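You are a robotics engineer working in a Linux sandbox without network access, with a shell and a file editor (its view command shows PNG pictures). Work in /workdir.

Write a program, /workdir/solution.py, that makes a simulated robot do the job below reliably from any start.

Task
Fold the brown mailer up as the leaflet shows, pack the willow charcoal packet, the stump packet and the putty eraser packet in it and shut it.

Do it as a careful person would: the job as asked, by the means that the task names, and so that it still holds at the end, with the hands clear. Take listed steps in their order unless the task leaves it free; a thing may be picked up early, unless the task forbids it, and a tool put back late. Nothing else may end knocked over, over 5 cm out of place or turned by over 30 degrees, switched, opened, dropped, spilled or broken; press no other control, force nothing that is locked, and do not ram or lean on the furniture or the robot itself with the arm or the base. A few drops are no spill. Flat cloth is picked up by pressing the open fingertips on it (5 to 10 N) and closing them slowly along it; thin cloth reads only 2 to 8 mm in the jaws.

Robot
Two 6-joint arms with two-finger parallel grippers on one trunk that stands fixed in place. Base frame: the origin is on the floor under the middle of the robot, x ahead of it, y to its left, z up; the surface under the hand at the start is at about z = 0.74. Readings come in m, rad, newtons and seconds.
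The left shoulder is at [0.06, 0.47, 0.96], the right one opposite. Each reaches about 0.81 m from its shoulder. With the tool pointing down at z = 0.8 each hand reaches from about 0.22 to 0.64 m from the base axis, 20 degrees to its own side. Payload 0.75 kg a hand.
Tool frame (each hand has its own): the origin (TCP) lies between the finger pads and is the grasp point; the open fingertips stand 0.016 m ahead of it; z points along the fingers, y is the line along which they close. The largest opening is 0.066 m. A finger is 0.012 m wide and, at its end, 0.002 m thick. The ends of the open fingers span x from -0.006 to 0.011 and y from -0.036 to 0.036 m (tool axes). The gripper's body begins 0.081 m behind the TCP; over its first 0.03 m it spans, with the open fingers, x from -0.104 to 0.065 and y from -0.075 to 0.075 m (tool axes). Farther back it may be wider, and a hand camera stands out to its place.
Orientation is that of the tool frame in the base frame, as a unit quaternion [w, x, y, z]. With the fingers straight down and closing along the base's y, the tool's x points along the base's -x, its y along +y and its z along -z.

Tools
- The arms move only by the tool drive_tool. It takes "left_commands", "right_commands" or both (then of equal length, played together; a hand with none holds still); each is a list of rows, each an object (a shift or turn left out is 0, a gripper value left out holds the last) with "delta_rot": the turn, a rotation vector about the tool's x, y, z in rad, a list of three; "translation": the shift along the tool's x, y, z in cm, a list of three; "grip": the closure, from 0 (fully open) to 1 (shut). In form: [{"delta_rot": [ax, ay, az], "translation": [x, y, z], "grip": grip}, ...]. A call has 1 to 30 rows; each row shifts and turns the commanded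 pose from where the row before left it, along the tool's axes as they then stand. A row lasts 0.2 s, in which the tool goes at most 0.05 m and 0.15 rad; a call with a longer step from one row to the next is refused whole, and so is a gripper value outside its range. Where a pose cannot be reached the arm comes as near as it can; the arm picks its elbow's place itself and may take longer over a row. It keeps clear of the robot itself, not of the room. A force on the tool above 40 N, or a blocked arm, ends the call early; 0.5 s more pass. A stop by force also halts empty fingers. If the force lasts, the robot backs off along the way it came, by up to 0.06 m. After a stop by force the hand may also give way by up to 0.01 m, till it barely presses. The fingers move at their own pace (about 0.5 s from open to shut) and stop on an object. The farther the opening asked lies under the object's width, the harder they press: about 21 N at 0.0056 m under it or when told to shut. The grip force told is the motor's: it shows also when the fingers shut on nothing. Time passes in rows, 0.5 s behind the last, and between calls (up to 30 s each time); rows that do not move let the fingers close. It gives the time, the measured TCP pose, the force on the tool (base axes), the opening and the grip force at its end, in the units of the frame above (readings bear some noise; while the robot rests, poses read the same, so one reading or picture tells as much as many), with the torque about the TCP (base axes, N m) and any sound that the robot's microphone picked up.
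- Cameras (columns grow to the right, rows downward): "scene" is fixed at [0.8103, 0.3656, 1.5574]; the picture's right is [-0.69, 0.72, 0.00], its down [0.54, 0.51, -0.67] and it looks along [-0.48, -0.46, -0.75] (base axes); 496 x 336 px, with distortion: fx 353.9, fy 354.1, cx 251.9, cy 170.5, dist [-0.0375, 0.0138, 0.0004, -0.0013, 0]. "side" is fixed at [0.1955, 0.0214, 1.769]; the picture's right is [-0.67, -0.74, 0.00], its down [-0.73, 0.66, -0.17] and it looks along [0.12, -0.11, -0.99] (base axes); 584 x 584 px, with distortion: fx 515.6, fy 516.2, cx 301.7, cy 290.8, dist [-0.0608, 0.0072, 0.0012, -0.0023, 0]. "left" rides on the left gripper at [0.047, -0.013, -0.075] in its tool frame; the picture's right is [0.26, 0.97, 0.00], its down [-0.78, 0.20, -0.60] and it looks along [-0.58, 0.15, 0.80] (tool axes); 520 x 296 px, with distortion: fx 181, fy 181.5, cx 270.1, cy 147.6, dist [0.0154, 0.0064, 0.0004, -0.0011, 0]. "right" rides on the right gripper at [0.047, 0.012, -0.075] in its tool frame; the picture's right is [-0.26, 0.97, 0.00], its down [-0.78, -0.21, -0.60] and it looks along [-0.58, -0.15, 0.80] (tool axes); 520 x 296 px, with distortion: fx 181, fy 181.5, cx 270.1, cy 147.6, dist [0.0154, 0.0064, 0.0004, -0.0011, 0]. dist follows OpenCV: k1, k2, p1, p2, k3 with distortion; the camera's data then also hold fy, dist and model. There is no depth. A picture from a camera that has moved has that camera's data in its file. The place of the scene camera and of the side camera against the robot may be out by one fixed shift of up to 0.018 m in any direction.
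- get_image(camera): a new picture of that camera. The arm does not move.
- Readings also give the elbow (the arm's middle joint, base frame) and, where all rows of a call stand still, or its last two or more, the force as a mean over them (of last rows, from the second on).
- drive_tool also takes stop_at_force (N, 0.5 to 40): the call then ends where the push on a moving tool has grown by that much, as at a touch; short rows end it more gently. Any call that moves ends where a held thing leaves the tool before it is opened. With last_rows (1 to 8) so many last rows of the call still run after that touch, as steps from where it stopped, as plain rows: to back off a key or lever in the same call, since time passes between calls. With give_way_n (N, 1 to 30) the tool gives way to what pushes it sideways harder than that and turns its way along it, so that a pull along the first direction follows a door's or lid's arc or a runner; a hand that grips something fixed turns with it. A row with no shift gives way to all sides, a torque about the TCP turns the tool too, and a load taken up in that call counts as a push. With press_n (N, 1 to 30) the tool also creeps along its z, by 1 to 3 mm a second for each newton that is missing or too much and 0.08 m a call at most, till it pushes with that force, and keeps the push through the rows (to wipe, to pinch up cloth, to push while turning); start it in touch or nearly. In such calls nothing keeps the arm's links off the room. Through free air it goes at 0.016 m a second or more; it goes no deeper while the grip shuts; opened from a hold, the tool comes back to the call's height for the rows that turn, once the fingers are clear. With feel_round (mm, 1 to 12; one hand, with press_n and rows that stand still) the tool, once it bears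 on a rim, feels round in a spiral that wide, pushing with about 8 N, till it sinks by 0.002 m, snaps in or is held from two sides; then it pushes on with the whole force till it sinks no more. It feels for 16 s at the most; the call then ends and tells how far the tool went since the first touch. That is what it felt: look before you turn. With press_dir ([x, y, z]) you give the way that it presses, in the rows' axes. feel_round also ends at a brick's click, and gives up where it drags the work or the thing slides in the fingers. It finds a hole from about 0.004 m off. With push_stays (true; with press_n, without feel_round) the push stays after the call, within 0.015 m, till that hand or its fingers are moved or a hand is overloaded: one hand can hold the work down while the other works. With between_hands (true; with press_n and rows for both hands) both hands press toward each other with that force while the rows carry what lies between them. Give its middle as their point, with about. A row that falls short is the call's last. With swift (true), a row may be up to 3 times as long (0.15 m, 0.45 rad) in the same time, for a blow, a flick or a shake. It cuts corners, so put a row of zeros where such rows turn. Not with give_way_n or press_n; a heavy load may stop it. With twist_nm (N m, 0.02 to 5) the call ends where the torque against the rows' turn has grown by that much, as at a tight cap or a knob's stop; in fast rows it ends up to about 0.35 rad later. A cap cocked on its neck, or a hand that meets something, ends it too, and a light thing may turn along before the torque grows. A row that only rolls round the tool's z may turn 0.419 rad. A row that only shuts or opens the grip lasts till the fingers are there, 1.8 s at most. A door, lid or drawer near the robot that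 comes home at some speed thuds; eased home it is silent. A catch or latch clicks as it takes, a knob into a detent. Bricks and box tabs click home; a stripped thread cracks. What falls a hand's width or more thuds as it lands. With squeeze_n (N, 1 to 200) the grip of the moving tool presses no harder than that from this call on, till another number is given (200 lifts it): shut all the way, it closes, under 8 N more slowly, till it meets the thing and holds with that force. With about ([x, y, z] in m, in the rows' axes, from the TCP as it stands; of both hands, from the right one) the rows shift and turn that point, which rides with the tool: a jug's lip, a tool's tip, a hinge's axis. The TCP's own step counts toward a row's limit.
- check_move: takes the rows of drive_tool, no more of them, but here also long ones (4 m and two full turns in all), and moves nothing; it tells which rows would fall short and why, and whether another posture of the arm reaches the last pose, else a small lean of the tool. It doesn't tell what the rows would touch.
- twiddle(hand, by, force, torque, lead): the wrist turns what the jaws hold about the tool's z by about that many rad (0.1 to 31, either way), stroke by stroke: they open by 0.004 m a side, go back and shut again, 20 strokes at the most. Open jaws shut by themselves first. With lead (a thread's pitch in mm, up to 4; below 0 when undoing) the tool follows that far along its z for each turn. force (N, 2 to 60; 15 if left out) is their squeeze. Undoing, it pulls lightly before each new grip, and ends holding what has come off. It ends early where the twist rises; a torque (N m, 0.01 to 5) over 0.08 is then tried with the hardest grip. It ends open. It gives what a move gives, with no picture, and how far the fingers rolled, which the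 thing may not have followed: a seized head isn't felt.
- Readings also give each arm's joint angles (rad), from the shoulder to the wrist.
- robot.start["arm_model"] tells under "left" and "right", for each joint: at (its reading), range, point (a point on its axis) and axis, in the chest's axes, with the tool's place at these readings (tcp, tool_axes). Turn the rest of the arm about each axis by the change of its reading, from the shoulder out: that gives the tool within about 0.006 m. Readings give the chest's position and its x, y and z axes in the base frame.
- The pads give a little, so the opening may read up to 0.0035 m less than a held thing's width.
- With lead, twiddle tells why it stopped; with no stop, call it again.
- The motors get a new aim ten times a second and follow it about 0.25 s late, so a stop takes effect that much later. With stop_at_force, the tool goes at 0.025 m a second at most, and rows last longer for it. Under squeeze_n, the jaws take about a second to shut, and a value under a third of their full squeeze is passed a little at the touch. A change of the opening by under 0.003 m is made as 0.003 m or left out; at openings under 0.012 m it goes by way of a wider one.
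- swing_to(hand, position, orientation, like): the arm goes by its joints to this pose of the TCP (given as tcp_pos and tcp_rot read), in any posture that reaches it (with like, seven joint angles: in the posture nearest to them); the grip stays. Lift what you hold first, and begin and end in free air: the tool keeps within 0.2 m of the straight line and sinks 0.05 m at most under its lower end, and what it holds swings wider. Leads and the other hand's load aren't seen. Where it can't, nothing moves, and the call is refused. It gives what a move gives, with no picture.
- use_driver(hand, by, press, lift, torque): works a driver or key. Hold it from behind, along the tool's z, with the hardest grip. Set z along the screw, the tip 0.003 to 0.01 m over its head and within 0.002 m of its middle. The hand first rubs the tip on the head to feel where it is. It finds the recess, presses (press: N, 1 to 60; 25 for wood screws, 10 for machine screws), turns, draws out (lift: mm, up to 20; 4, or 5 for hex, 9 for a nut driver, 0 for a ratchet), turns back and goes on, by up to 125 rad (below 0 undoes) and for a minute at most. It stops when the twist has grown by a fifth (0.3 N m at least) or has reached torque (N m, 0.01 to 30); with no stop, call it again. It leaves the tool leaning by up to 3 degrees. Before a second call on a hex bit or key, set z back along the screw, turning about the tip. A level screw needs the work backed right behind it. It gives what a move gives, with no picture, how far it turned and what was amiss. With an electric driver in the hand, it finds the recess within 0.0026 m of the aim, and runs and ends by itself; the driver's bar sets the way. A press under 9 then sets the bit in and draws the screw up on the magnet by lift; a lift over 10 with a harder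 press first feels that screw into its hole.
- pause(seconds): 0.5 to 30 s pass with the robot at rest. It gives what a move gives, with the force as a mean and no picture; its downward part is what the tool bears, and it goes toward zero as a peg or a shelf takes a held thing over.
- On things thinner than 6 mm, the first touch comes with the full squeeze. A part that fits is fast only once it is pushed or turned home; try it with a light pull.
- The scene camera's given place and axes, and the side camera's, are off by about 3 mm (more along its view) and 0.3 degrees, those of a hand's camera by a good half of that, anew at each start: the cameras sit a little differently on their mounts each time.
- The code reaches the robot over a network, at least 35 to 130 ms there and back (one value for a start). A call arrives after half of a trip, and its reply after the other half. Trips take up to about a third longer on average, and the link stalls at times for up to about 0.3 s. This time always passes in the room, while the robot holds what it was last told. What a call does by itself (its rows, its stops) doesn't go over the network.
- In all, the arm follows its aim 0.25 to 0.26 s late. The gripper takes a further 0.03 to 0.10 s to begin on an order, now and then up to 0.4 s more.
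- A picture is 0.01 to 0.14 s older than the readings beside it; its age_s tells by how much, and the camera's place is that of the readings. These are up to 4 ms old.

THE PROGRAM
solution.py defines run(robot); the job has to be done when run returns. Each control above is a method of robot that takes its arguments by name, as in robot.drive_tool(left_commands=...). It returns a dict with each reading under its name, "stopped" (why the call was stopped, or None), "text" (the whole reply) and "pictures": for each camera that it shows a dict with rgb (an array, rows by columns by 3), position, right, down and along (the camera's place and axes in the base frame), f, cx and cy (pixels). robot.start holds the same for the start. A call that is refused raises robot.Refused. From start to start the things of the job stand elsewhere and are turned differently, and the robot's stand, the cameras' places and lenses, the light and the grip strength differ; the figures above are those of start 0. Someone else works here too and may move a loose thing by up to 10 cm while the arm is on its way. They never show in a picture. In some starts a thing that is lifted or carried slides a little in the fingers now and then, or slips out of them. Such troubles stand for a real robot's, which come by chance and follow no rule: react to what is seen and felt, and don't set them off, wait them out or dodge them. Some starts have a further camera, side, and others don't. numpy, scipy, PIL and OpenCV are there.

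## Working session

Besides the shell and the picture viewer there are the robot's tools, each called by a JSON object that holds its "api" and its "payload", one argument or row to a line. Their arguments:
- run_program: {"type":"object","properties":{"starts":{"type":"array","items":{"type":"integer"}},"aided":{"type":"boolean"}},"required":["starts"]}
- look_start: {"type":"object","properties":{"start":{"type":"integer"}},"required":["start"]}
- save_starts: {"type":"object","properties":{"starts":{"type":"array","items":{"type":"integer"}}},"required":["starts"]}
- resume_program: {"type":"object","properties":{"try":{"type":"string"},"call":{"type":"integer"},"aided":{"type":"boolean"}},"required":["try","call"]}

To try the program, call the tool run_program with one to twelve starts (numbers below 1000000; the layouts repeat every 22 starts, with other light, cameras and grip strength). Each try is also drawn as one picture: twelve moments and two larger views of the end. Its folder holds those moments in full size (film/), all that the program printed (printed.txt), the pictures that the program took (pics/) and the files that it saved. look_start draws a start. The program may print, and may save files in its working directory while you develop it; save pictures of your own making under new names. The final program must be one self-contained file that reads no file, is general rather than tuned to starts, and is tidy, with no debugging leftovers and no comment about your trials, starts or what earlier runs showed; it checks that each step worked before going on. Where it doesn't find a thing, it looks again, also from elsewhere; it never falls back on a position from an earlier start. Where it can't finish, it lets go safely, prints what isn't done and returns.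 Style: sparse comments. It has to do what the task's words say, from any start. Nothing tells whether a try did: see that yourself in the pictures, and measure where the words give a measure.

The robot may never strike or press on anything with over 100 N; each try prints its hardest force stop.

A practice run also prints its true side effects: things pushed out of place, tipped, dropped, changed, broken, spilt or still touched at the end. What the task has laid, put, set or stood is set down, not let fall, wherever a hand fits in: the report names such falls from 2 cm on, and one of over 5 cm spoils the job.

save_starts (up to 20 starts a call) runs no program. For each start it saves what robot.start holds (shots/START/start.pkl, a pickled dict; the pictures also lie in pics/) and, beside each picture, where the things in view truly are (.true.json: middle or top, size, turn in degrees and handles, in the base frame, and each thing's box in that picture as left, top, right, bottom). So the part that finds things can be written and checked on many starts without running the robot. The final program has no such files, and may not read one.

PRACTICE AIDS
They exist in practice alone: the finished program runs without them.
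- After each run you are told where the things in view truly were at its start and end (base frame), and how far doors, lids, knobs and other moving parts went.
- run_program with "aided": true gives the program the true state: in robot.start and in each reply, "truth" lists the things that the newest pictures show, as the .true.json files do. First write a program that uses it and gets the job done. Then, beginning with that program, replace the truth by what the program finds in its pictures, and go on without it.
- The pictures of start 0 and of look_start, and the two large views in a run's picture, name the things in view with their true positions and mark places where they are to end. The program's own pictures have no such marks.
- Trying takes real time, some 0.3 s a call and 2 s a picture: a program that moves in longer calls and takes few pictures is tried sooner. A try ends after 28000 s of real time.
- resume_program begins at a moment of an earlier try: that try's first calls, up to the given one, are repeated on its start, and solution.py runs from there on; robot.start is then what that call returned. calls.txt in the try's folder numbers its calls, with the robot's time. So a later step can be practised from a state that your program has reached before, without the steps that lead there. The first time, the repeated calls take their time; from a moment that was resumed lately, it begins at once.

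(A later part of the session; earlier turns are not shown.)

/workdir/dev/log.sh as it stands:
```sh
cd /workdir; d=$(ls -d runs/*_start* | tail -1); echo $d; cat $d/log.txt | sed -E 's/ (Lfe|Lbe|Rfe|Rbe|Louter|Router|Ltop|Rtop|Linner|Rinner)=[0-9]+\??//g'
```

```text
truly, parts that move: brown mailer right outer wall turns from 90 (shut) to 0 (open) degrees: -0 at the start, -0 to 0.7 on the way, -0 at the end; brown mailer front wall turns from 90 (shut) to 0 (open) degrees: 0 at the start, 0 to 145.5 on the way, 86.3 at the end; brown mailer right front ear turns from 90 (shut) to 0 (open) degrees: -0 at the start, -20.6 to 1.1 on the way, -8.9 at the end; brown mailer right wall top turns from 90 (shut) to 0 (open) degrees: -0 at the start, -0 to 0.1 on the way, 0.1 at the end; brown mailer right inner wall turns from 90 (shut) to 0 (open) degrees: -0 at the start, -0 to 0.1 on the way, 0.1 at the end; brown mailer right back ear turns from 90 (shut) to 0 (open) degrees: 0 at the start, -10.5 to 0.2 on the way, -0.8 at the end; brown mailer back wall turns from 90 (shut) to 0 (open) degrees: -0 at the start, -0 to 142.8 on the way, 72.5 at the end; brown mailer left front ear turns from 90 (shut) to 0 (open) degrees: -0 at the start, -21.8 to 159.6 on the way, 95.7 at the end
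rolling in the left wall: injected
rolling in the left wall: the left arm was held up (stopped in row 11 (left hand): the force on the tool passed its limit at 40 N (the readings are from after the stop); the commanded pose is now the measured one)
rolling in the left wall: the left arm was held up (stopped in row 11 (left hand): the force on the tool passed its limit at 40 N (the readings are from after the stop); the commanded pose is now the measured one)
rolling in the left wall: the left arm was held up (stopped in row 11 (left hand): the force on the tool passed its limit at 40 N (the readings are from after the stop); the commanded pose is now the measured one)

start 105: the program ran to its end; ended at 883 s after 442 calls; force stops 0; side effects: none; picture: runs/099_start105/film.png
truly, at the start (base frame, m): brown mailer middle [0.358, 0.082, 0.741], turned -81.0 degrees; willow charcoal packet middle [0.508, -0.258, 0.766], turned -31.0 degrees; brown mailer inside top [0.362, 0.082, 0.743], turned -81.0 degrees; stump packet middle [0.464, -0.33, 0.766], turned -31.0 degrees; putty eraser packet middle [0.42, -0.403, 0.766], turned -31.0 degrees; goods board middle [0.464, -0.33, 0.749], turned -31.0 degrees; brown mailer front wall middle [0.276, 0.068, 0.741], turned to 0.0 degrees (shut 90.0, open 0.0); brown mailer right outer wall middle [0.377, -0.037, 0.741], turned to -0.0 degrees (shut 90.0, open 0.0); brown mailer right front ear middle [0.295, -0.038, 0.741], turned to -0.0 degrees (shut 90.0, open 0.0); brown mailer back wall middle [0.44, 0.095, 0.741], turned to -0.0 degrees (shut 90.0, open 0.0); brown mailer right back ear middle [0.456, -0.011, 0.741], turned to 0.0 degrees (shut 90.0, open 0.0); brown mailer right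 wall top middle [0.383, -0.071, 0.741], turned to -0.0 degrees (shut 90.0, open 0.0); brown mailer left outer wall middle [0.339, 0.2, 0.741], turned to -0.0 degrees (shut 90.0, open 0.0); brown mailer left front ear middle [0.26, 0.175, 0.741], turned to -0.0 degrees (shut 90.0, open 0.0); brown mailer right inner wall middle [0.388, -0.105, 0.741], turned to -0.0 degrees (shut 90.0, open 0.0); brown mailer left back ear middle [0.421, 0.201, 0.741], turned to 0.0 degrees (shut 90.0, open 0.0)
truly, at the end (base frame, m): brown mailer middle [0.375, 0.117, 0.741], turned -87.0 degrees; willow charcoal packet middle [0.508, -0.258, 0.766], turned -31.0 degrees; brown mailer inside top [0.379, 0.117, 0.743], turned -87.0 degrees; stump packet middle [0.464, -0.33, 0.766], turned -31.0 degrees; putty eraser packet middle [0.42, -0.403, 0.766], turned -31.0 degrees; goods board middle [0.464, -0.33, 0.749], turned -31.0 degrees; brown mailer left lid wing middle [0.422, 0.22, 0.854], turned to 0.1 degrees (shut 90.0, open 0.0); brown mailer left wall top middle [0.37, 0.202, 0.805], turned to 88.9 degrees (shut 90.0, open 0.0); brown mailer left front ear middle [0.342, 0.2, 0.771], turned to 89.5 degrees (shut 90.0, open 0.0); brown mailer left outer wall middle [0.37, 0.205, 0.773], turned to 89.6 degrees (shut 90.0, open 0.0); brown mailer left inner wall middle [0.37, 0.198, 0.774], turned to 90.4 degrees (shut 90.0, open 0.0); brown mailer left back ear middle [0.399, 0.204, 0.772], turned to 89.4 degrees (shut 90.0, open 0.0)
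truly, parts that move: brown mailer front wall turns from 90 (shut) to 0 (open) degrees: 0 at the start, 0 to 144.4 on the way, 91 at the end; brown mailer right outer wall turns from 90 (shut) to 0 (open) degrees: -0 at the start, -0 to 90.5 on the way, 50.8 at the end; brown mailer right front ear turns from 90 (shut) to 0 (open) degrees: -0 at the start, -17.9 to 155.8 on the way, 93.4 at the end; brown mailer back wall turns from 90 (shut) to 0 (open) degrees: -0 at the start, -0 to 142.3 on the way, 89.5 at the end; brown mailer right back ear turns from 90 (shut) to 0 (open) degrees: 0 at the start, -9.8 to 159.6 on the way, 95.7 at the end; brown mailer right wall top turns from 90 (shut) to 0 (open) degrees: -0 at the start, -0 to 98.6 on the way, 52.9 at the end; brown mailer left outer wall turns from 90 (shut) to 0 (open) degrees: -0 at the start, -0 to 90.6 on the way, 89.6 at the end; brown mailer left front ear turns from 90 (shut) to 0 (open) degrees: -0 at the start, -20.6 to 157.7 on the way, 89.5 at the end
rolling in the right wall: injected
rolling in the right wall: the right arm was held up
rolling in the right wall: the right arm was held up
rolling in the right wall: the right arm was held up

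start 106: the program ran to its end; ended at 1298 s after 750 calls; force stops 1, the hardest at 40 N; side effects: none; picture: runs/099_start106/film.png
truly, at the start (base frame, m): brown mailer middle [0.331, 0.278, 0.741], turned -97.0 degrees; willow charcoal packet middle [0.351, -0.181, 0.766], turned 149.0 degrees; brown mailer inside top [0.335, 0.278, 0.743], turned -97.0 degrees; stump packet middle [0.395, -0.108, 0.766], turned 149.0 degrees; putty eraser packet middle [0.439, -0.035, 0.766], turned 149.0 degrees; brown mailer back wall middle [0.414, 0.268, 0.741], turned to -0.0 degrees (shut 90.0, open 0.0); brown mailer right outer wall middle [0.316, 0.159, 0.741], turned to -0.0 degrees (shut 90.0, open 0.0); brown mailer right back ear middle [0.398, 0.161, 0.741], turned to 0.0 degrees (shut 90.0, open 0.0); brown mailer front wall middle [0.249, 0.289, 0.741], turned to 0.0 degrees (shut 90.0, open 0.0); brown mailer right wall top middle [0.311, 0.125, 0.741], turned to -0.0 degrees (shut 90.0, open 0.0); brown mailer right front ear middle [0.236, 0.182, 0.741], turned to -0.0 degrees (shut 90.0, open 0.0); brown mailer lid middle [0.494, 0.257, 0.741], turned to -0.0 degrees (shut 90.0, open 0.0); brown mailer right inner wall middle [0.307, 0.091, 0.741], turned to -0.0 degrees (shut 90.0, open 0.0); brown mailer left back ear middle [0.426, 0.374, 0.741], turned to 0.0 degrees (shut 90.0, open 0.0); brown mailer left outer wall middle [0.346, 0.397, 0.741], turned to -0.0 degrees (shut 90.0, open 0.0); brown mailer right lid wing middle [0.481, 0.158, 0.741], turned to 0.0 degrees (shut 90.0, open 0.0)
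truly, at the end (base frame, m): brown mailer middle [0.396, 0.112, 0.741], turned -117.0 degrees; willow charcoal packet middle [0.385, 0.119, 0.751], turned 65.0 degrees; stump packet middle [0.386, 0.12, 0.767], turned 64.0 degrees; putty eraser packet middle [0.384, 0.124, 0.783], turned 66.0 degrees; brown mailer left front ear middle [0.41, 0.201, 0.771], turned to 89.5 degrees (shut 90.0, open 0.0); brown mailer left lid wing middle [0.428, 0.181, 0.816], turned to 92.8 degrees (shut 90.0, open 0.0); brown mailer left wall top middle [0.436, 0.188, 0.805], turned to 89.7 degrees (shut 90.0, open 0.0); brown mailer tuck flap middle [0.347, 0.138, 0.856], turned to 54.7 degrees (shut 90.0, open 0.0)
truly, parts that move: brown mailer back wall turns from 90 (shut) to 0 (open) degrees: -0 at the start, -0 to 141.4 on the way, 91.1 at the end; brown mailer right outer wall turns from 90 (shut) to 0 (open) degrees: -0 at the start, -1.8 to 90.5 on the way, 89.6 at the end; brown mailer right back ear turns from 90 (shut) to 0 (open) degrees: 0 at the start, -8.2 to 154.1 on the way, 89.5 at the end; brown mailer front wall turns from 90 (shut) to 0 (open) degrees: 0 at the start, 0 to 143.8 on the way, 90.8 at the end; brown mailer right wall top turns from 90 (shut) to 0 (open) degrees: -0 at the start, -0.1 to 99 on the way, 93.8 at the end; brown mailer right front ear turns from 90 (shut) to 0 (open) degrees: -0 at the start, -16.2 to 153 on the way, 89.5 at the end; brown mailer lid turns from 90 (shut) to 0 (open) degrees: -0 at the start, -77.5 to 86.9 on the way, 52.1 at the end; brown mailer right inner wall turns from 90 (shut) to 0 (open) degrees: -0 at the start, -0 to 108.5 on the way, 85.5 at the end
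rolling in the left wall: injected
folding the lid panel: injected
folding the lid panel: the left arm was held up (stopped in row 18 (left hand): the force on the tool passed its limit at 40 N (the readings are from after the stop); the commanded pose is now the measured one)

start 107: the program ran to its end; ended at 1235 s after 636 calls; force stops 0; side effects: none; picture: runs/099_start107/film.png
truly, at the start (base frame, m): brown mailer middle [0.404, 0.131, 0.741], turned -77.0 degrees; willow charcoal packet middle [0.472, -0.282, 0.766], turned -104.0 degrees; brown mailer inside top [0.408, 0.132, 0.743], turned -77.0 degrees; stump packet middle [0.39, -0.261, 0.766], turned -104.0 degrees; putty eraser packet middle [0.308, -0.24, 0.766], turned -104.0 degrees; goods board middle [0.39, -0.261, 0.749], turned -104.0 degrees; brown mailer front wall middle [0.324, 0.112, 0.741], turned to 0.0 degrees (shut 90.0, open 0.0); brown mailer right front ear middle [0.349, 0.007, 0.741], turned to -0.0 degrees (shut 90.0, open 0.0); brown mailer right outer wall middle [0.431, 0.014, 0.741], turned to -0.0 degrees (shut 90.0, open 0.0); brown mailer right wall top middle [0.439, -0.02, 0.741], turned to -0.0 degrees (shut 90.0, open 0.0); brown mailer left front ear middle [0.3, 0.217, 0.741], turned to -0.0 degrees (shut 90.0, open 0.0); brown mailer back wall middle [0.485, 0.149, 0.741], turned to -0.0 degrees (shut 90.0, open 0.0); brown mailer right back ear middle [0.508, 0.044, 0.741], turned to 0.0 degrees (shut 90.0, open 0.0); brown mailer right inner wall middle [0.447, -0.053, 0.741], turned to -0.0 degrees (shut 90.0, open 0.0); brown mailer left outer wall middle [0.377, 0.247, 0.741], turned to -0.0 degrees (shut 90.0, open 0.0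); brown mailer left wall top middle [0.369, 0.281, 0.741], turned to -0.0 degrees (shut 90.0, open 0.0)
truly, at the end (base frame, m): brown mailer middle [0.39, 0.088, 0.741], turned -94.0 degrees; willow charcoal packet middle [0.382, 0.092, 0.751], turned -91.0 degrees; stump packet middle [0.381, 0.091, 0.767], turned -92.0 degrees; putty eraser packet middle [0.383, 0.093, 0.783], turned -93.0 degrees; goods board middle [0.39, -0.261, 0.749], turned -105.0 degrees; brown mailer left wall top middle [0.396, 0.173, 0.805], turned to 90.4 degrees (shut 90.0, open 0.0); brown mailer left front ear middle [0.367, 0.174, 0.772], turned to 89.5 degrees (shut 90.0, open 0.0)
truly, parts that move: brown mailer front wall turns from 90 (shut) to 0 (open) degrees: 0 at the start, 0 to 144.3 on the way, 89.2 at the end; brown mailer right front ear turns from 90 (shut) to 0 (open) degrees: -0 at the start, -17.6 to 154.6 on the way, 89.5 at the end; brown mailer right outer wall turns from 90 (shut) to 0 (open) degrees: -0 at the start, -0 to 90.4 on the way, 89.6 at the end; brown mailer right wall top turns from 90 (shut) to 0 (open) degrees: -0 at the start, -0 to 98.6 on the way, 80.3 at the end; brown mailer left front ear turns from 90 (shut) to 0 (open) degrees: -0 at the start, -21 to 158.2 on the way, 89.5 at the end; brown mailer back wall turns from 90 (shut) to 0 (open) degrees: -0 at the start, -0 to 141.9 on the way, 91.2 at the end; brown mailer right back ear turns from 90 (shut) to 0 (open) degrees: 0 at the start, -9.4 to 152 on the way, 89.5 at the end; brown mailer right inner wall turns from 90 (shut) to 0 (open) degrees: -0 at the start, -0 to 109.3 on the way, 99 at the end
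rolling in the right wall: injected
packing the stump packet: the stump packet is not where it was
folding the tuck panel: injected

start 108: the program ran to its end; ended at 667 s after 352 calls; force stops 0; side effects: none; picture: runs/099_start108/film.png
truly, at the start (base frame, m): brown mailer middle [0.447, 0.238, 0.741], turned -78.0 degrees; willow charcoal packet middle [0.524, -0.23, 0.766], turned -148.0 degrees; brown mailer inside top [0.451, 0.238, 0.743], turned -78.0 degrees; stump packet middle [0.479, -0.158, 0.766], turned -148.0 degrees; putty eraser packet middle [0.434, -0.086, 0.766], turned -148.0 degrees; goods board middle [0.479, -0.158, 0.749], turned -148.0 degrees; brown mailer front wall middle [0.366, 0.22, 0.741], turned to 0.0 degrees (shut 90.0, open 0.0); brown mailer right front ear middle [0.39, 0.115, 0.741], turned to -0.0 degrees (shut 90.0, open 0.0); brown mailer right inner wall middle [0.487, 0.053, 0.741], turned to -0.0 degrees (shut 90.0, open 0.0); brown mailer left front ear middle [0.345, 0.325, 0.741], turned to -0.0 degrees (shut 90.0, open 0.0); brown mailer right wall top middle [0.48, 0.086, 0.741], turned to -0.0 degrees (shut 90.0, open 0.0); brown mailer right outer wall middle [0.473, 0.12, 0.741], turned to -0.0 degrees (shut 90.0, open 0.0); brown mailer left outer wall middle [0.422, 0.355, 0.741], turned to -0.0 degrees (shut 90.0, open 0.0); brown mailer back wall middle [0.528, 0.255, 0.741], turned to -0.0 degrees (shut 90.0, open 0.0); brown mailer right back ear middle [0.55, 0.15, 0.741], turned to 0.0 degrees (shut 90.0, open 0.0); brown mailer left wall top middle [0.414, 0.389, 0.741], turned to -0.0 degrees (shut 90.0, open 0.0)
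truly, at the end (base frame, m): brown mailer middle [0.366, 0.2, 0.787], turned -93.0 degrees; willow charcoal packet middle [0.526, -0.233, 0.766], turned -148.0 degrees; stump packet middle [0.481, -0.16, 0.766], turned -148.0 degrees; putty eraser packet middle [0.437, -0.088, 0.766], turned -148.0 degrees; brown mailer left wall top middle [0.419, 0.326, 0.812], turned to 37.9 degrees (shut 90.0, open 0.0); brown mailer left front ear middle [0.383, 0.285, 0.829], turned to 90.0 degrees (shut 90.0, open 0.0); brown mailer left outer wall middle [0.393, 0.307, 0.798], turned to 51.3 degrees (shut 90.0, open 0.0); brown mailer left inner wall middle [0.43, 0.297, 0.819], turned to 68.7 degrees (shut 90.0, open 0.0); brown mailer left back ear middle [0.424, 0.281, 0.764], turned to 94.7 degrees (shut 90.0, open 0.0); brown mailer front wall middle [0.368, 0.201, 0.849], turned to 87.0 degrees (shut 90.0, open 0.0); brown mailer left lid wing middle [0.508, 0.294, 0.742], turned to 0.1 degrees (shut 90.0, open 0.0)
truly, parts that move: brown mailer front wall turns from 90 (shut) to 0 (open) degrees: 0 at the start, 0 to 145.7 on the way, 87 at the end; brown mailer right front ear turns from 90 (shut) to 0 (open) degrees: -0 at the start, -21.2 to 0.7 on the way, -9.4 at the end; brown mailer right inner wall turns from 90 (shut) to 0 (open) degrees: -0 at the start, -0.8 to 0.1 on the way, -0.8 at the end; brown mailer left front ear turns from 90 (shut) to 0 (open) degrees: -0 at the start, -23.4 to 154.7 on the way, 90 at the end; brown mailer right wall top turns from 90 (shut) to 0 (open) degrees: -0 at the start, -1.3 to -0 on the way, -1.3 at the end; brown mailer right outer wall turns from 90 (shut) to 0 (open) degrees: -0 at the start, -1.2 to 1.6 on the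 way, -0.8 at the end; brown mailer left outer wall turns from 90 (shut) to 0 (open) degrees: -0 at the start, -0 to 90.5 on the way, 51.3 at the end; brown mailer back wall turns from 90 (shut) to 0 (open) degrees: -0 at the start, -0 to 143.7 on the way, 62.1 at the end
folding the left outer panel: injected
rolling in the left wall: the right hand did not get hold of the back
rolling in the left wall: the mailer does not look as it should
rolling in the left wall: the mailer does not look as it should
rolling in the left wall: the mailer does not look as it should
rolling in the left wall: the mailer does not look as it should
rolling in the left wall: the mailer does not look as it should

start 109: the program ran to its end; ended at 1141 s after 604 calls; force stops 0; side effects: none; picture: runs/099_start109/film.png
truly, at the start (base frame, m): brown mailer middle [0.397, 0.26, 0.741], turned -64.0 degrees; willow charcoal packet middle [0.356, -0.131, 0.766], turned 77.0 degrees; brown mailer inside top [0.401, 0.261, 0.743], turned -64.0 degrees; stump packet middle [0.439, -0.149, 0.766], turned 77.0 degrees; putty eraser packet middle [0.522, -0.168, 0.766], turned 77.0 degrees; goods board middle [0.439, -0.149, 0.749], turned 77.0 degrees; brown mailer back wall middle [0.472, 0.296, 0.741], turned to -0.0 degrees (shut 90.0, open 0.0); brown mailer front wall middle [0.323, 0.223, 0.741], turned to 0.0 degrees (shut 90.0, open 0.0); brown mailer left outer wall middle [0.344, 0.367, 0.741], turned to -0.0 degrees (shut 90.0, open 0.0); brown mailer left back ear middle [0.423, 0.392, 0.741], turned to 0.0 degrees (shut 90.0, open 0.0); brown mailer right outer wall middle [0.45, 0.152, 0.741], turned to -0.0 degrees (shut 90.0, open 0.0);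 brown mailer left front ear middle [0.277, 0.32, 0.741], turned to -0.0 degrees (shut 90.0, open 0.0); brown mailer right back ear middle [0.518, 0.199, 0.741], turned to 0.0 degrees (shut 90.0, open 0.0); brown mailer right front ear middle [0.371, 0.127, 0.741], turned to -0.0 degrees (shut 90.0, open 0.0); brown mailer left wall top middle [0.329, 0.399, 0.741], turned to -0.0 degrees (shut 90.0, open 0.0); brown mailer lid middle [0.545, 0.332, 0.741], turned to -0.0 degrees (shut 90.0, open 0.0)
truly, at the end (base frame, m): brown mailer middle [0.357, 0.117, 0.741], turned -97.0 degrees; willow charcoal packet middle [0.349, 0.118, 0.751], turned 84.0 degrees; brown mailer inside top [0.361, 0.116, 0.743], turned -97.0 degrees; stump packet middle [0.35, 0.119, 0.767], turned 83.0 degrees; putty eraser packet middle [0.353, 0.123, 0.783], turned 83.0 degrees; brown mailer left wall top middle [0.368, 0.201, 0.804], turned to 94.7 degrees (shut 90.0, open 0.0); brown mailer left front ear middle [0.339, 0.205, 0.772], turned to 89.5 degrees (shut 90.0, open 0.0); brown mailer left outer wall middle [0.369, 0.205, 0.773], turned to 89.6 degrees (shut 90.0, open 0.0); brown mailer left inner wall middle [0.368, 0.198, 0.773], turned to 84.7 degrees (shut 90.0, open 0.0); brown mailer left lid wing middle [0.369, 0.193, 0.779], turned to 90.8 degrees (shut 90.0, open 0.0); brown mailer left back ear middle [0.396, 0.198, 0.771], turned to 89.5 degrees (shut 90.0, open 0.0)
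truly, parts that move: brown mailer back wall turns from 90 (shut) to 0 (open) degrees: -0 at the start, -0 to 142.3 on the way, 91.2 at the end; brown mailer front wall turns from 90 (shut) to 0 (open) degrees: 0 at the start, 0 to 144.7 on the way, 89.2 at the end; brown mailer left outer wall turns from 90 (shut) to 0 (open) degrees: -0 at the start, -0 to 90.7 on the way, 89.6 at the end; brown mailer left back ear turns from 90 (shut) to 0 (open) degrees: 0 at the start, -23 to 162.6 on the way, 89.5 at the end; brown mailer right outer wall turns from 90 (shut) to 0 (open) degrees: -0 at the start, -0 to 90.5 on the way, 89.6 at the end; brown mailer left front ear turns from 90 (shut) to 0 (open) degrees: -0 at the start, -20.8 to 167.4 on the way, 89.5 at the end; brown mailer right back ear turns from 90 (shut) to 0 (open) degrees: 0 at the start, -9.7 to 154.1 on the way, 89.5 at the end; brown mailer right front ear turns from 90 (shut) to 0 (open) degrees: -0 at the start, -18.6 to 154 on the way, 89.4 at the end
folding the right outer panel: injected
folding the left wing panel: injected

start 110: the program ran to its end; ended at 705 s after 380 calls; force stops 3, the hardest at 40 N; side effects: none; picture: runs/099_start110/film.png
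truly, at the start (base frame, m): brown mailer middle [0.308, 0.128, 0.741], turned -89.0 degrees; willow charcoal packet middle [0.371, -0.363, 0.766], turned -179.0 degrees; brown mailer inside top [0.312, 0.128, 0.743], turned -89.0 degrees; stump packet middle [0.37, -0.278, 0.766], turned -179.0 degrees; putty eraser packet middle [0.369, -0.193, 0.766], turned -179.0 degrees; brown mailer right outer wall middle [0.311, 0.008, 0.741], turned to -0.0 degrees (shut 90.0, open 0.0); brown mailer right front ear middle [0.229, 0.019, 0.741], turned to -0.0 degrees (shut 90.0, open 0.0); goods board middle [0.37, -0.278, 0.749], turned -179.0 degrees; brown mailer right wall top middle [0.311, -0.027, 0.741], turned to -0.0 degrees (shut 90.0, open 0.0); brown mailer front wall middle [0.226, 0.126, 0.741], turned to 0.0 degrees (shut 90.0, open 0.0); brown mailer right inner wall middle [0.312, -0.061, 0.741], turned to -0.0 degrees (shut 90.0, open 0.0); brown mailer right back ear middle [0.392, 0.022, 0.741], turned to 0.0 degrees (shut 90.0, open 0.0); brown mailer back wall middle [0.391, 0.13, 0.741], turned to -0.0 degrees (shut 90.0, open 0.0); brown mailer left front ear middle [0.225, 0.234, 0.741], turned to -0.0 degrees (shut 90.0, open 0.0); brown mailer right lid wing middle [0.475, 0.031, 0.741], turned to 0.0 degrees (shut 90.0, open 0.0); brown mailer left outer wall middle [0.306, 0.248, 0.741], turned to -0.0 degrees (shut 90.0, open 0.0)
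truly, at the end (base frame, m): brown mailer middle [0.412, 0.175, 0.741], turned -99.0 degrees; willow charcoal packet middle [0.371, -0.363, 0.766], turned -179.0 degrees; brown mailer inside top [0.416, 0.174, 0.743], turned -99.0 degrees; stump packet middle [0.37, -0.278, 0.766], turned -179.0 degrees; putty eraser packet middle [0.369, -0.193, 0.766], turned -179.0 degrees; brown mailer left wall top middle [0.434, 0.308, 0.788], turned to 40.0 degrees (shut 90.0, open 0.0); goods board middle [0.37, -0.278, 0.749], turned -179.0 degrees; brown mailer left inner wall middle [0.43, 0.283, 0.809], turned to 62.7 degrees (shut 90.0, open 0.0); brown mailer left front ear middle [0.393, 0.261, 0.774], turned to 98.3 degrees (shut 90.0, open 0.0); brown mailer left outer wall middle [0.43, 0.285, 0.763], turned to 43.2 degrees (shut 90.0, open 0.0); brown mailer left lid wing middle [0.512, 0.26, 0.849], turned to -0.1 degrees (shut 90.0, open 0.0); brown mailer left back ear middle [0.464, 0.252, 0.777], turned to 91.6 degrees (shut 90.0, open 0.0)
truly, parts that move: brown mailer right outer wall turns from 90 (shut) to 0 (open) degrees: -0 at the start, -0 to 1.4 on the way, 0 at the end; brown mailer right front ear turns from 90 (shut) to 0 (open) degrees: -0 at the start, -19.4 to 0.4 on the way, -8.3 at the end; brown mailer right wall top turns from 90 (shut) to 0 (open) degrees: -0 at the start, -0 to -0 on the way, 0 at the end; brown mailer front wall turns from 90 (shut) to 0 (open) degrees: 0 at the start, -0.4 to 145 on the way, 83 at the end; brown mailer right inner wall turns from 90 (shut) to 0 (open) degrees: -0 at the start, -0 to -0 on the way, -0 at the end; brown mailer right back ear turns from 90 (shut) to 0 (open) degrees: 0 at the start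, -10.5 to 2 on the way, 0.8 at the end; brown mailer back wall turns from 90 (shut) to 0 (open) degrees: -0 at the start, -0 to 142.8 on the way, 72.3 at the end; brown mailer left front ear turns from 90 (shut) to 0 (open) degrees: -0 at the start, -20.7 to 164.6 on the way, 98.3 at the end
folding the left front ear panel: injected
rolling in the left wall: the left arm was held up (stopped in row 11 (left hand): the force on the tool passed its limit at 40 N (the readings are from after the stop); the commanded pose is now the measured one)
rolling in the left wall: the left arm was held up (stopped in row 11 (left hand): the force on the tool passed its limit at 40 N (the readings are from after the stop); the commanded pose is now the measured one)
rolling in the left wall: the left arm was held up (stopped in row 11 (left hand): the force on the tool passed its limit at 40 N (the readings are from after the stop); the commanded pose is now the measured one)

start 111: the program ran to its end; ended at 1179 s after 619 calls; force stops 0; side effects: none; picture: runs/099_start111/film.png
truly, at the start (base frame, m): brown mailer middle [0.321, 0.181, 0.741], turned -93.0 degrees; willow charcoal packet middle [0.428, -0.164, 0.766], turned 99.0 degrees; brown mailer inside top [0.325, 0.181, 0.743], turned -93.0 degrees; stump packet middle [0.512, -0.15, 0.766], turned 99.0 degrees; putty eraser packet middle [0.595, -0.137, 0.766], turned 99.0 degrees; brown mailer back wall middle [0.404, 0.177, 0.741], turned to -0.0 degrees (shut 90.0, open 0.0); brown mailer left back ear middle [0.407, 0.284, 0.741], turned to 0.0 degrees (shut 90.0, open 0.0); brown mailer lid middle [0.485, 0.173, 0.741], turned to -0.0 degrees (shut 90.0, open 0.0); brown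 mailer left outer wall middle [0.327, 0.301, 0.741], turned to -0.0 degrees (shut 90.0, open 0.0); brown mailer right back ear middle [0.397, 0.07, 0.741], turned to 0.0 degrees (shut 90.0, open 0.0); brown mailer front wall middle [0.238, 0.185, 0.741], turned to 0.0 degrees (shut 90.0, open 0.0); brown mailer left lid wing middle [0.49, 0.273, 0.741], turned to 0.0 degrees (shut 90.0, open 0.0); brown mailer right outer wall middle [0.315, 0.061, 0.741], turned to -0.0 degrees (shut 90.0, open 0.0); brown mailer left wall top middle [0.328, 0.336, 0.741], turned to -0.0 degrees (shut 90.0, open 0.0); brown mailer right lid wing middle [0.48, 0.073, 0.741], turned to 0.0 degrees (shut 90.0, open 0.0); brown mailer left front ear middle [0.245, 0.292, 0.741], turned to -0.0 degrees (shut 90.0, open 0.0)
truly, at the end (base frame, m): brown mailer middle [0.401, 0.106, 0.741], turned -90.0 degrees; willow charcoal packet middle [0.393, 0.109, 0.751], turned 90.0 degrees; brown mailer inside top [0.405, 0.106, 0.743], turned -90.0 degrees; stump packet middle [0.391, 0.105, 0.767], turned 92.0 degrees; putty eraser packet middle [0.388, 0.105, 0.783], turned 92.0 degrees; brown mailer left wall top middle [0.401, 0.191, 0.804], turned to 93.7 degrees (shut 90.0, open 0.0); brown mailer left front ear middle [0.371, 0.191, 0.772], turned to 89.4 degrees (shut 90.0, open 0.0); brown mailer left outer wall middle [0.401, 0.194, 0.773], turned to 89.6 degrees (shut 90.0, open 0.0)
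truly, parts that move: brown mailer back wall turns from 90 (shut) to 0 (open) degrees: -0 at the start, -0.1 to 142.8 on the way, 91.2 at the end; brown mailer left back ear turns from 90 (shut) to 0 (open) degrees: 0 at the start, -23.8 to 151.6 on the way, 89.5 at the end; brown mailer lid turns from 90 (shut) to 0 (open) degrees: -0 at the start, -77.9 to 91.5 on the way, 91.5 at the end; brown mailer left outer wall turns from 90 (shut) to 0 (open) degrees: -0 at the start, -0 to 90.5 on the way, 89.6 at the end; brown mailer right back ear turns from 90 (shut) to 0 (open) degrees: 0 at the start, -10.4 to 167.7 on the way, 89.5 at the end; brown mailer front wall turns from 90 (shut) to 0 (open) degrees: 0 at the start, 0 to 145.5 on the way, 89.2 at the end; brown mailer left lid wing turns from 90 (shut) to 0 (open) degrees: 0 at the start, 0 to 154.1 on the way, 92 at the end; brown mailer right outer wall turns from 90 (shut) to 0 (open) degrees: -0 at the start, -0 to 90.5 on the way, 89.6 at the end
folding the right back ear panel: injected
packing the stump packet: the right arm was held up
folding the lid panel: injected

start 112: the program ran to its end; ended at 1168 s after 613 calls; force stops 0; side effects: none; picture: runs/099_start112/film.png
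truly, at the start (base frame, m): brown mailer middle [0.344, 0.077, 0.741], turned -51.0 degrees; willow charcoal packet middle [0.464, -0.286, 0.766], turned -89.0 degrees; brown mailer inside top [0.347, 0.079, 0.743], turned -51.0 degrees; stump packet middle [0.379, -0.287, 0.766], turned -89.0 degrees; putty eraser packet middle [0.294, -0.288, 0.766], turned -89.0 degrees; brown mailer front wall middle [0.279, 0.025, 0.741], turned to 0.0 degrees (shut 90.0, open 0.0); goods board middle [0.379, -0.287, 0.749], turned -89.0 degrees; brown mailer left front ear middle [0.212, 0.109, 0.741], turned to -0.0 degrees (shut 90.0, open 0.0); brown mailer left outer wall middle [0.268, 0.17, 0.741], turned to -0.0 degrees (shut 90.0, open 0.0); brown mailer right front ear middle [0.348, -0.058, 0.741], turned to -0.0 degrees (shut 90.0, open 0.0); brown mailer back wall middle [0.408, 0.129, 0.741], turned to -0.0 degrees (shut 90.0, open 0.0); brown mailer right outer wall middle [0.419, -0.016, 0.741], turned to -0.0 degrees (shut 90.0, open 0.0); brown mailer left wall top middle [0.246, 0.197, 0.741], turned to -0.0 degrees (shut 90.0, open 0.0); brown mailer left back ear middle [0.339, 0.212, 0.741], turned to 0.0 degrees (shut 90.0, open 0.0); brown mailer left inner wall middle [0.225, 0.223, 0.741], turned to -0.0 degrees (shut 90.0, open 0.0); brown mailer right wall top middle [0.441, -0.043, 0.741], turned to -0.0 degrees (shut 90.0, open 0.0)
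truly, at the end (base frame, m): brown mailer middle [0.367, 0.115, 0.741], turned -90.0 degrees; willow charcoal packet middle [0.36, 0.118, 0.751], turned -89.0 degrees; brown mailer inside top [0.371, 0.115, 0.743], turned -90.0 degrees; stump packet middle [0.355, 0.115, 0.767], turned -90.0 degrees; putty eraser packet middle [0.354, 0.117, 0.783], turned -89.0 degrees; goods board middle [0.379, -0.287, 0.749], turned -89.0 degrees; brown mailer left wall top middle [0.366, 0.2, 0.804], turned to 94.1 degrees (shut 90.0, open 0.0); brown mailer left front ear middle [0.337, 0.199, 0.772], turned to 89.5 degrees (shut 90.0, open 0.0); brown mailer left outer wall middle [0.366, 0.203, 0.773], turned to 89.6 degrees (shut 90.0, open 0.0); brown mailer left inner wall middle [0.366, 0.196, 0.773], turned to 85.3 degrees (shut 90.0, open 0.0); brown mailer left lid wing middle [0.368, 0.19, 0.779], turned to 93.7 degrees (shut 90.0, open 0.0); brown mailer left back ear middle [0.394, 0.2, 0.771], turned to 89.5 degrees (shut 90.0, open 0.0)
truly, parts that move: brown mailer front wall turns from 90 (shut) to 0 (open) degrees: 0 at the start, 0 to 145.7 on the way, 89.2 at the end; brown mailer left front ear turns from 90 (shut) to 0 (open) degrees: -0 at the start, -24.3 to 158.7 on the way, 89.5 at the end; brown mailer left outer wall turns from 90 (shut) to 0 (open) degrees: -0 at the start, -0 to 90.5 on the way, 89.6 at the end; brown mailer right front ear turns from 90 (shut) to 0 (open) degrees: -0 at the start, -21.1 to 154.5 on the way, 89.5 at the end; brown mailer back wall turns from 90 (shut) to 0 (open) degrees: -0 at the start, -0 to 143.5 on the way, 91.2 at the end; brown mailer right outer wall turns from 90 (shut) to 0 (open) degrees: -0 at the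 start, -0 to 90.5 on the way, 89.6 at the end; brown mailer left wall top turns from 90 (shut) to 0 (open) degrees: -0 at the start, -0.1 to 98.7 on the way, 94.1 at the end; brown mailer left back ear turns from 90 (shut) to 0 (open) degrees: 0 at the start, -24.9 to 152 on the way, 89.5 at the end
folding the back panel: injected
folding the right wing panel: injected
folding the lid panel: drive_tool was refused: row 1 steps farther than a row can; nothing moved

start 113: the program ran to its end; ended at 1210 s after 605 calls; force stops 0; side effects: none; picture: runs/099_start113/film.png
truly, at the start (base frame, m): brown mailer middle [0.35, 0.109, 0.741], turned -90.0 degrees; willow charcoal packet middle [0.382, -0.224, 0.766], turned 31.0 degrees; brown mailer inside top [0.354, 0.109, 0.743], turned -90.0 degrees; stump packet middle [0.426, -0.297, 0.766], turned 31.0 degrees; putty eraser packet middle [0.47, -0.37, 0.766], turned 31.0 degrees; brown mailer right outer wall middle [0.351, -0.011, 0.741], turned to -0.0 degrees (shut 90.0, open 0.0); brown mailer right back ear middle [0.432, 0.002, 0.741], turned to 0.0 degrees (shut 90.0, open 0.0); brown mailer right wall top middle [0.351, -0.046, 0.741], turned to -0.0 degrees (shut 90.0, open 0.0); brown mailer right front ear middle [0.269, 0.001, 0.741], turned to -0.0 degrees (shut 90.0, open 0.0); brown mailer back wall middle [0.433, 0.109, 0.741], turned to -0.0 degrees (shut 90.0, open 0.0); brown mailer front wall middle [0.267, 0.108, 0.741], turned to 0.0 degrees (shut 90.0, open 0.0); brown mailer right inner wall middle [0.351, -0.08, 0.741], turned to -0.0 degrees (shut 90.0, open 0.0); brown mailer right lid wing middle [0.515, 0.01, 0.741], turned to 0.0 degrees (shut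 90.0, open 0.0); brown mailer lid middle [0.514, 0.11, 0.741], turned to -0.0 degrees (shut 90.0, open 0.0); goods board middle [0.426, -0.297, 0.749], turned 31.0 degrees; brown mailer left outer wall middle [0.349, 0.229, 0.741], turned to -0.0 degrees (shut 90.0, open 0.0)
truly, at the end (base frame, m): brown mailer middle [0.366, 0.107, 0.741], turned -93.0 degrees; willow charcoal packet middle [0.361, 0.106, 0.751], turned -93.0 degrees; brown mailer inside top [0.37, 0.107, 0.743], turned -93.0 degrees; stump packet middle [0.36, 0.105, 0.767], turned -94.0 degrees; putty eraser packet middle [0.36, 0.109, 0.783], turned -93.0 degrees; goods board middle [0.426, -0.297, 0.749], turned 31.0 degrees; brown mailer left wall top middle [0.37, 0.192, 0.805], turned to 89.8 degrees (shut 90.0, open 0.0); brown mailer left front ear middle [0.341, 0.193, 0.772], turned to 89.5 degrees (shut 90.0, open 0.0); brown mailer left outer wall middle [0.371, 0.195, 0.773], turned to 89.6 degrees (shut 90.0, open 0.0); brown mailer left inner wall middle [0.37, 0.188, 0.774], turned to 89.6 degrees (shut 90.0, open 0.0); brown mailer left lid wing middle [0.371, 0.181, 0.779], turned to 95.8 degrees (shut 90.0, open 0.0); brown mailer left back ear middle [0.399, 0.191, 0.771], turned to 89.5 degrees (shut 90.0, open 0.0)
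truly, parts that move: brown mailer right outer wall turns from 90 (shut) to 0 (open) degrees: -0 at the start, -0 to 90.5 on the way, 89.6 at the end; brown mailer right back ear turns from 90 (shut) to 0 (open) degrees: 0 at the start, -12 to 157.3 on the way, 89.5 at the end; brown mailer right wall top turns from 90 (shut) to 0 (open) degrees: -0 at the start, -0 to 98.6 on the way, 93.9 at the end; brown mailer right front ear turns from 90 (shut) to 0 (open) degrees: -0 at the start, -20.6 to 154.1 on the way, 89.5 at the end; brown mailer back wall turns from 90 (shut) to 0 (open) degrees: -0 at the start, -0 to 143.3 on the way, 91.2 at the end; brown mailer front wall turns from 90 (shut) to 0 (open) degrees: 0 at the start, 0 to 145.5 on the way, 89.2 at the end; brown mailer right inner wall turns from 90 (shut) to 0 (open) degrees: -0 at the start, -0 to 107.4 on the way, 85.4 at the end; brown mailer right lid wing turns from 90 (shut) to 0 (open) degrees: 0 at the start, 0 to 152.5 on the way, 90.9 at the end
folding the front panel: injected
bending the lid back: injected
```

```bash
cd /workdir; for s in 102 105 110; do echo "=== $s"; grep -A26 -m1 "FAULT" runs/099_start$s/log.txt | sed -E 's/\[ */[/g; s/  +/ /g' | grep -v -E "^(located|station| call)" | cut -c1-200; done
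```

```text
=== 102
FAULT ('rolling in the left', 'down')
TROUBLE #258 rolling in the left wall | Trouble('injected') ['action:317', 'at_side:290', 'roll_side:263', 'tab:124', 'fault:137']
look l #273 t553 (361 167 5.7) Louter=50 Linner=5 Ltop=68 ag 0.62 | z -0 tilt 0 err [1.1 0.2 -0. ] back+16
look l #282 t566 (363 166 6.2) ag 0.78 | z -0 tilt 0 err [0.8 -1.2 0. ] Linner-16
TROUBLE #286 rolling in the left wall | Trouble('the left arm was held up (stopped in row 11 (left hand): the force on the tool passed its limit at 40 N (the readings are from after the stop); the com
 state (377 157 6.6) front=86? back=88 Lfe=92 Lbe=93 Louter=43 Ltop=92 Linner=26 Rfe=-10? | l [0.8 129.2 64.4] w 65.8 | r [51.9 -67.4 46.7] w 2.0
look l #304 t600 (375 161 4.1) Louter=50 Linner=13 Ltop=61 ag 0.63 | z -0 tilt 0 err [1.3 -0.1 0. ] back+16
look l #313 t613 (378 160 4.4) ag 0.80 | z 1 tilt 0 err [1. -1.4 0.1] Linner-8
TROUBLE #317 rolling in the left wall | Trouble('the left arm was held up (stopped in row 11 (left hand): the force on the tool passed its limit at 40 N (the readings are from after the stop); the com
 state (392 150 4.4) front=85? back=88 Lfe=100 Lbe=100 Louter=44 Ltop=93 Linner=26 Rfe=-10? | l [-0.2 128.8 64.2] w 65.5 | r [51.8 -67.1 46.8] w 2.0
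look l #335 t647 (386 151 -1.3) Louter=50 Linner=17 Ltop=57 ag 0.62 | z -0 tilt 0 err [1. 0.2 -0. ] back+17
look l #344 t659 (385 149 -0.8) ag 0.79 | z 1 tilt 0 err [0.5 -1.5 0.1] Linner-4
TROUBLE #348 rolling in the left wall | Trouble('the left arm was held up (stopped in row 11 (left hand): the force on the tool passed its limit at 40 N (the readings are from after the stop); the com
 state (397 143 -1.1) front=84? back=89 Lfe=98 Lbe=98 Louter=45 Ltop=92 Linner=25 Rfe=-10? | l [0.3 128.5 64.7] w 65.5 | r [50.9 -66.2 46.9] w 1.8
TROUBLE #357 rolling in the left wall | Trouble('it did not work in several tries') ['left_side:451', 'latch:328', 'achieve:243']
=== 105
FAULT ('rolling in the right', 'down')
TROUBLE #332 rolling in the right wall | Trouble('injected') ['action:317', 'at_side:290', 'roll_side:263', 'tab:124', 'fault:137']
look r #347 t744 (364 116 0.6) Router=49 Rinner=7 Rtop=68 ag 0.77 | z -0 tilt 0 err [0.7 1.1 -0.4] Ltop+5 Linner-5
look r #356 t756 (367 114 0.6) ag 0.74 | z -0 tilt 0 err [0.6 0.8 -0. ] Ltop+5 Linner-5 Rinner-16
TROUBLE #360 rolling in the right wall | Trouble('the right arm was held up') ['action:317', 'at_side:290', 'roll_side:257', 'move:251', 'play:241', 'drive:232']
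 state (379 125 8.0) front=91 back=90? Lfe=90 Lbe=89 Louter=90 Ltop=89 Linner=90 Rfe=111 Rbe=107 Router=47 Rtop=89 Rinner=29 | l [-50.6 38.5 47.4] w 3.0 | r [-2.5 -126.3 63.8] w 62.7
look r #378 t790 (372 119 1.9) Router=48 Rinner=16 Rtop=60 ag 0.77 | z -0 tilt 0 err [1.1 1.5 -0.4] Ltop+5 Linner-5
look r #388 t804 (362 111 -0.4) ag 0.75 | z -0 tilt 0 err [0.6 1. -0.2] Ltop+5 Linner-5 Rfe-3 Rinner-8
TROUBLE #392 rolling in the right wall | Trouble('the right arm was held up') ['action:317', 'at_side:290', 'roll_side:257', 'move:251', 'play:241', 'drive:232']
 state (372 122 7.5) front=91 back=90? Lfe=90 Lbe=89 Louter=90 Ltop=89 Linner=90 Rfe=116 Rbe=110 Router=48 Rtop=87 Rinner=30 | l [-50.5 37.7 47.8] w 3.2 | r [-1.5 -124.8 64.2] w 62.7
look r #410 t838 (366 115 1.4) Router=49 Rinner=19 Rtop=57 ag 0.76 | z -0 tilt 0 err [1.1 1.4 -0.1] Ltop+5 Linner-5
look r #419 t850 (369 114 1.4) ag 0.75 | z -0 tilt 0 err [0.7 0.9 -0.2] Ltop+5 Linner-5 Rfe-3 Rinner-4
TROUBLE #423 rolling in the right wall | Trouble('the right arm was held up') ['action:317', 'at_side:290', 'roll_side:257', 'move:251', 'play:241', 'drive:232']
 state (380 125 9.1) front=91 back=90? Lfe=90 Lbe=90 Louter=90 Ltop=89 Linner=90 Rfe=112 Rbe=108 Router=46 Rtop=89 Rinner=29 | l [-50.4 37.3 47.5] w 3.0 | r [-2.2 -126.3 63.9] w 62.9
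TROUBLE #432 rolling in the right wall | Trouble('it did not work in several tries') ['right_side:459', 'latch:328', 'achieve:243']
 state (373 117 3.3) front=90? back=90? Lfe=90 Lbe=89? Louter=90 Ltop=89 Linner=90 Rfe=93 Rbe=94? Router=50? Rtop=53 Rinner=22 | l [-50.2 80.5 167.9] w 42.4 | r [-25.1 -106.8 172.9] w 65.5
=== 110
FAULT ('left front ear', 'ear')
TROUBLE #184 folding the left front ear panel | Trouble('injected') ['first_ear:281', 'sweep_ear:198', 'note:110', 'fault:137']
look l #199 t405 (382 220 -17.8) Lfe=98 ag 0.88 | z -0 tilt 0 err [0.3 -0.9 -0.3] 
look l #209 t422 (391 149 -7.6) ag 0.70 | z 1 tilt 0 err [-1.1 -0.3 -0.4] 
 ear #216 (393 148 -6.7) Lfe=98 Lbe=154 | l at [39.3 53.5 22.1] err [1.2 -0.5 -1.6] w 0.0 | r at [72.1 -70.7 42.2] err [4.6 -0.4 3.4] w 1.8
look l #222 t463 (390 149 -7.8) Lbe=90 ag 0.68 | z 1 tilt 0 err [-3. 0.8 -1. ] 
 before #228 (392 146 -7.0) tips [-24.3 241.8 7.5] [-24.9 209.1 36.7] w 43.8 err [-0.1 0.2 0.4] F [3.9, 1.0, 3.6] 
 side up #232 (392 148 -6.3) Lbe=92 Louter=90 Ltop=7 Linner=6 | l at [-23.4 61.8 127.5] err [2.3 0.5 2.1] w 44.0 | r at [72. -70.9 42.5] err [3.9 -0.2 1.7] w 1.8
look l #239 t491 (391 148 -7.6) Louter=41 Linner=4 ag 0.86 | z -0 tilt 0 err [-1. -1.4 -0.4] 
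look l #245 t497 (389 148 0.3) ag 0.83 | z 1 tilt 0 err [-2.1 -0.7 -0.4] 
 down #252 [88.2 73.4 71.9] tab [45.71, 15.03] w 48.0 at [-8.2 68.6 11.5] f/b 79 91 tilt 0 
 down #253 [88.2 73.4 71.8] tab [45.62, 15.1] w 48.0 at [-8.2 68.6 11.5] f/b 79 91 tilt 0 
 shut #257 [90. 69.3 110.7] tab [81.89, 2.77] w 8.3 at [-7.8 85. 10.6] f/b 80 91 tilt 0 
 tilted #260 [90.4 68.2 111.8] tab [81.93, 2.85] w 10.8 at [-7.6 86.3 10.7] f/b 80 90 tilt 0 
 open #262 [90. 63.6 108.5] tab [73.37, 4.0] w 23.8 at [-8.4 84.4 10.1] f/b 80 90 tilt 0 
 pressed #266 [60.4 44.8 72.7] tab [53.64, 65.09] w 5.7 at [1. 71.4 67.9] f/b 90 90 tilt 0 
look l #278 t548 (388 150 -0.9) Louter=51 Linner=3 Ltop=89 ag 0.56 | z -0 tilt 0 err [0.2 0.6 0. ] back+19 Linner-59
look l #287 t562 (389 159 -1.2) ag 0.75 | z 1 tilt 1 err [-0.6 -2.5 -0.3] 
TROUBLE #291 rolling in the left wall | Trouble('the left arm was held up (stopped in row 11 (left hand): the force on the tool passed its limit at 40 N (the readings are from after the stop); the com
```

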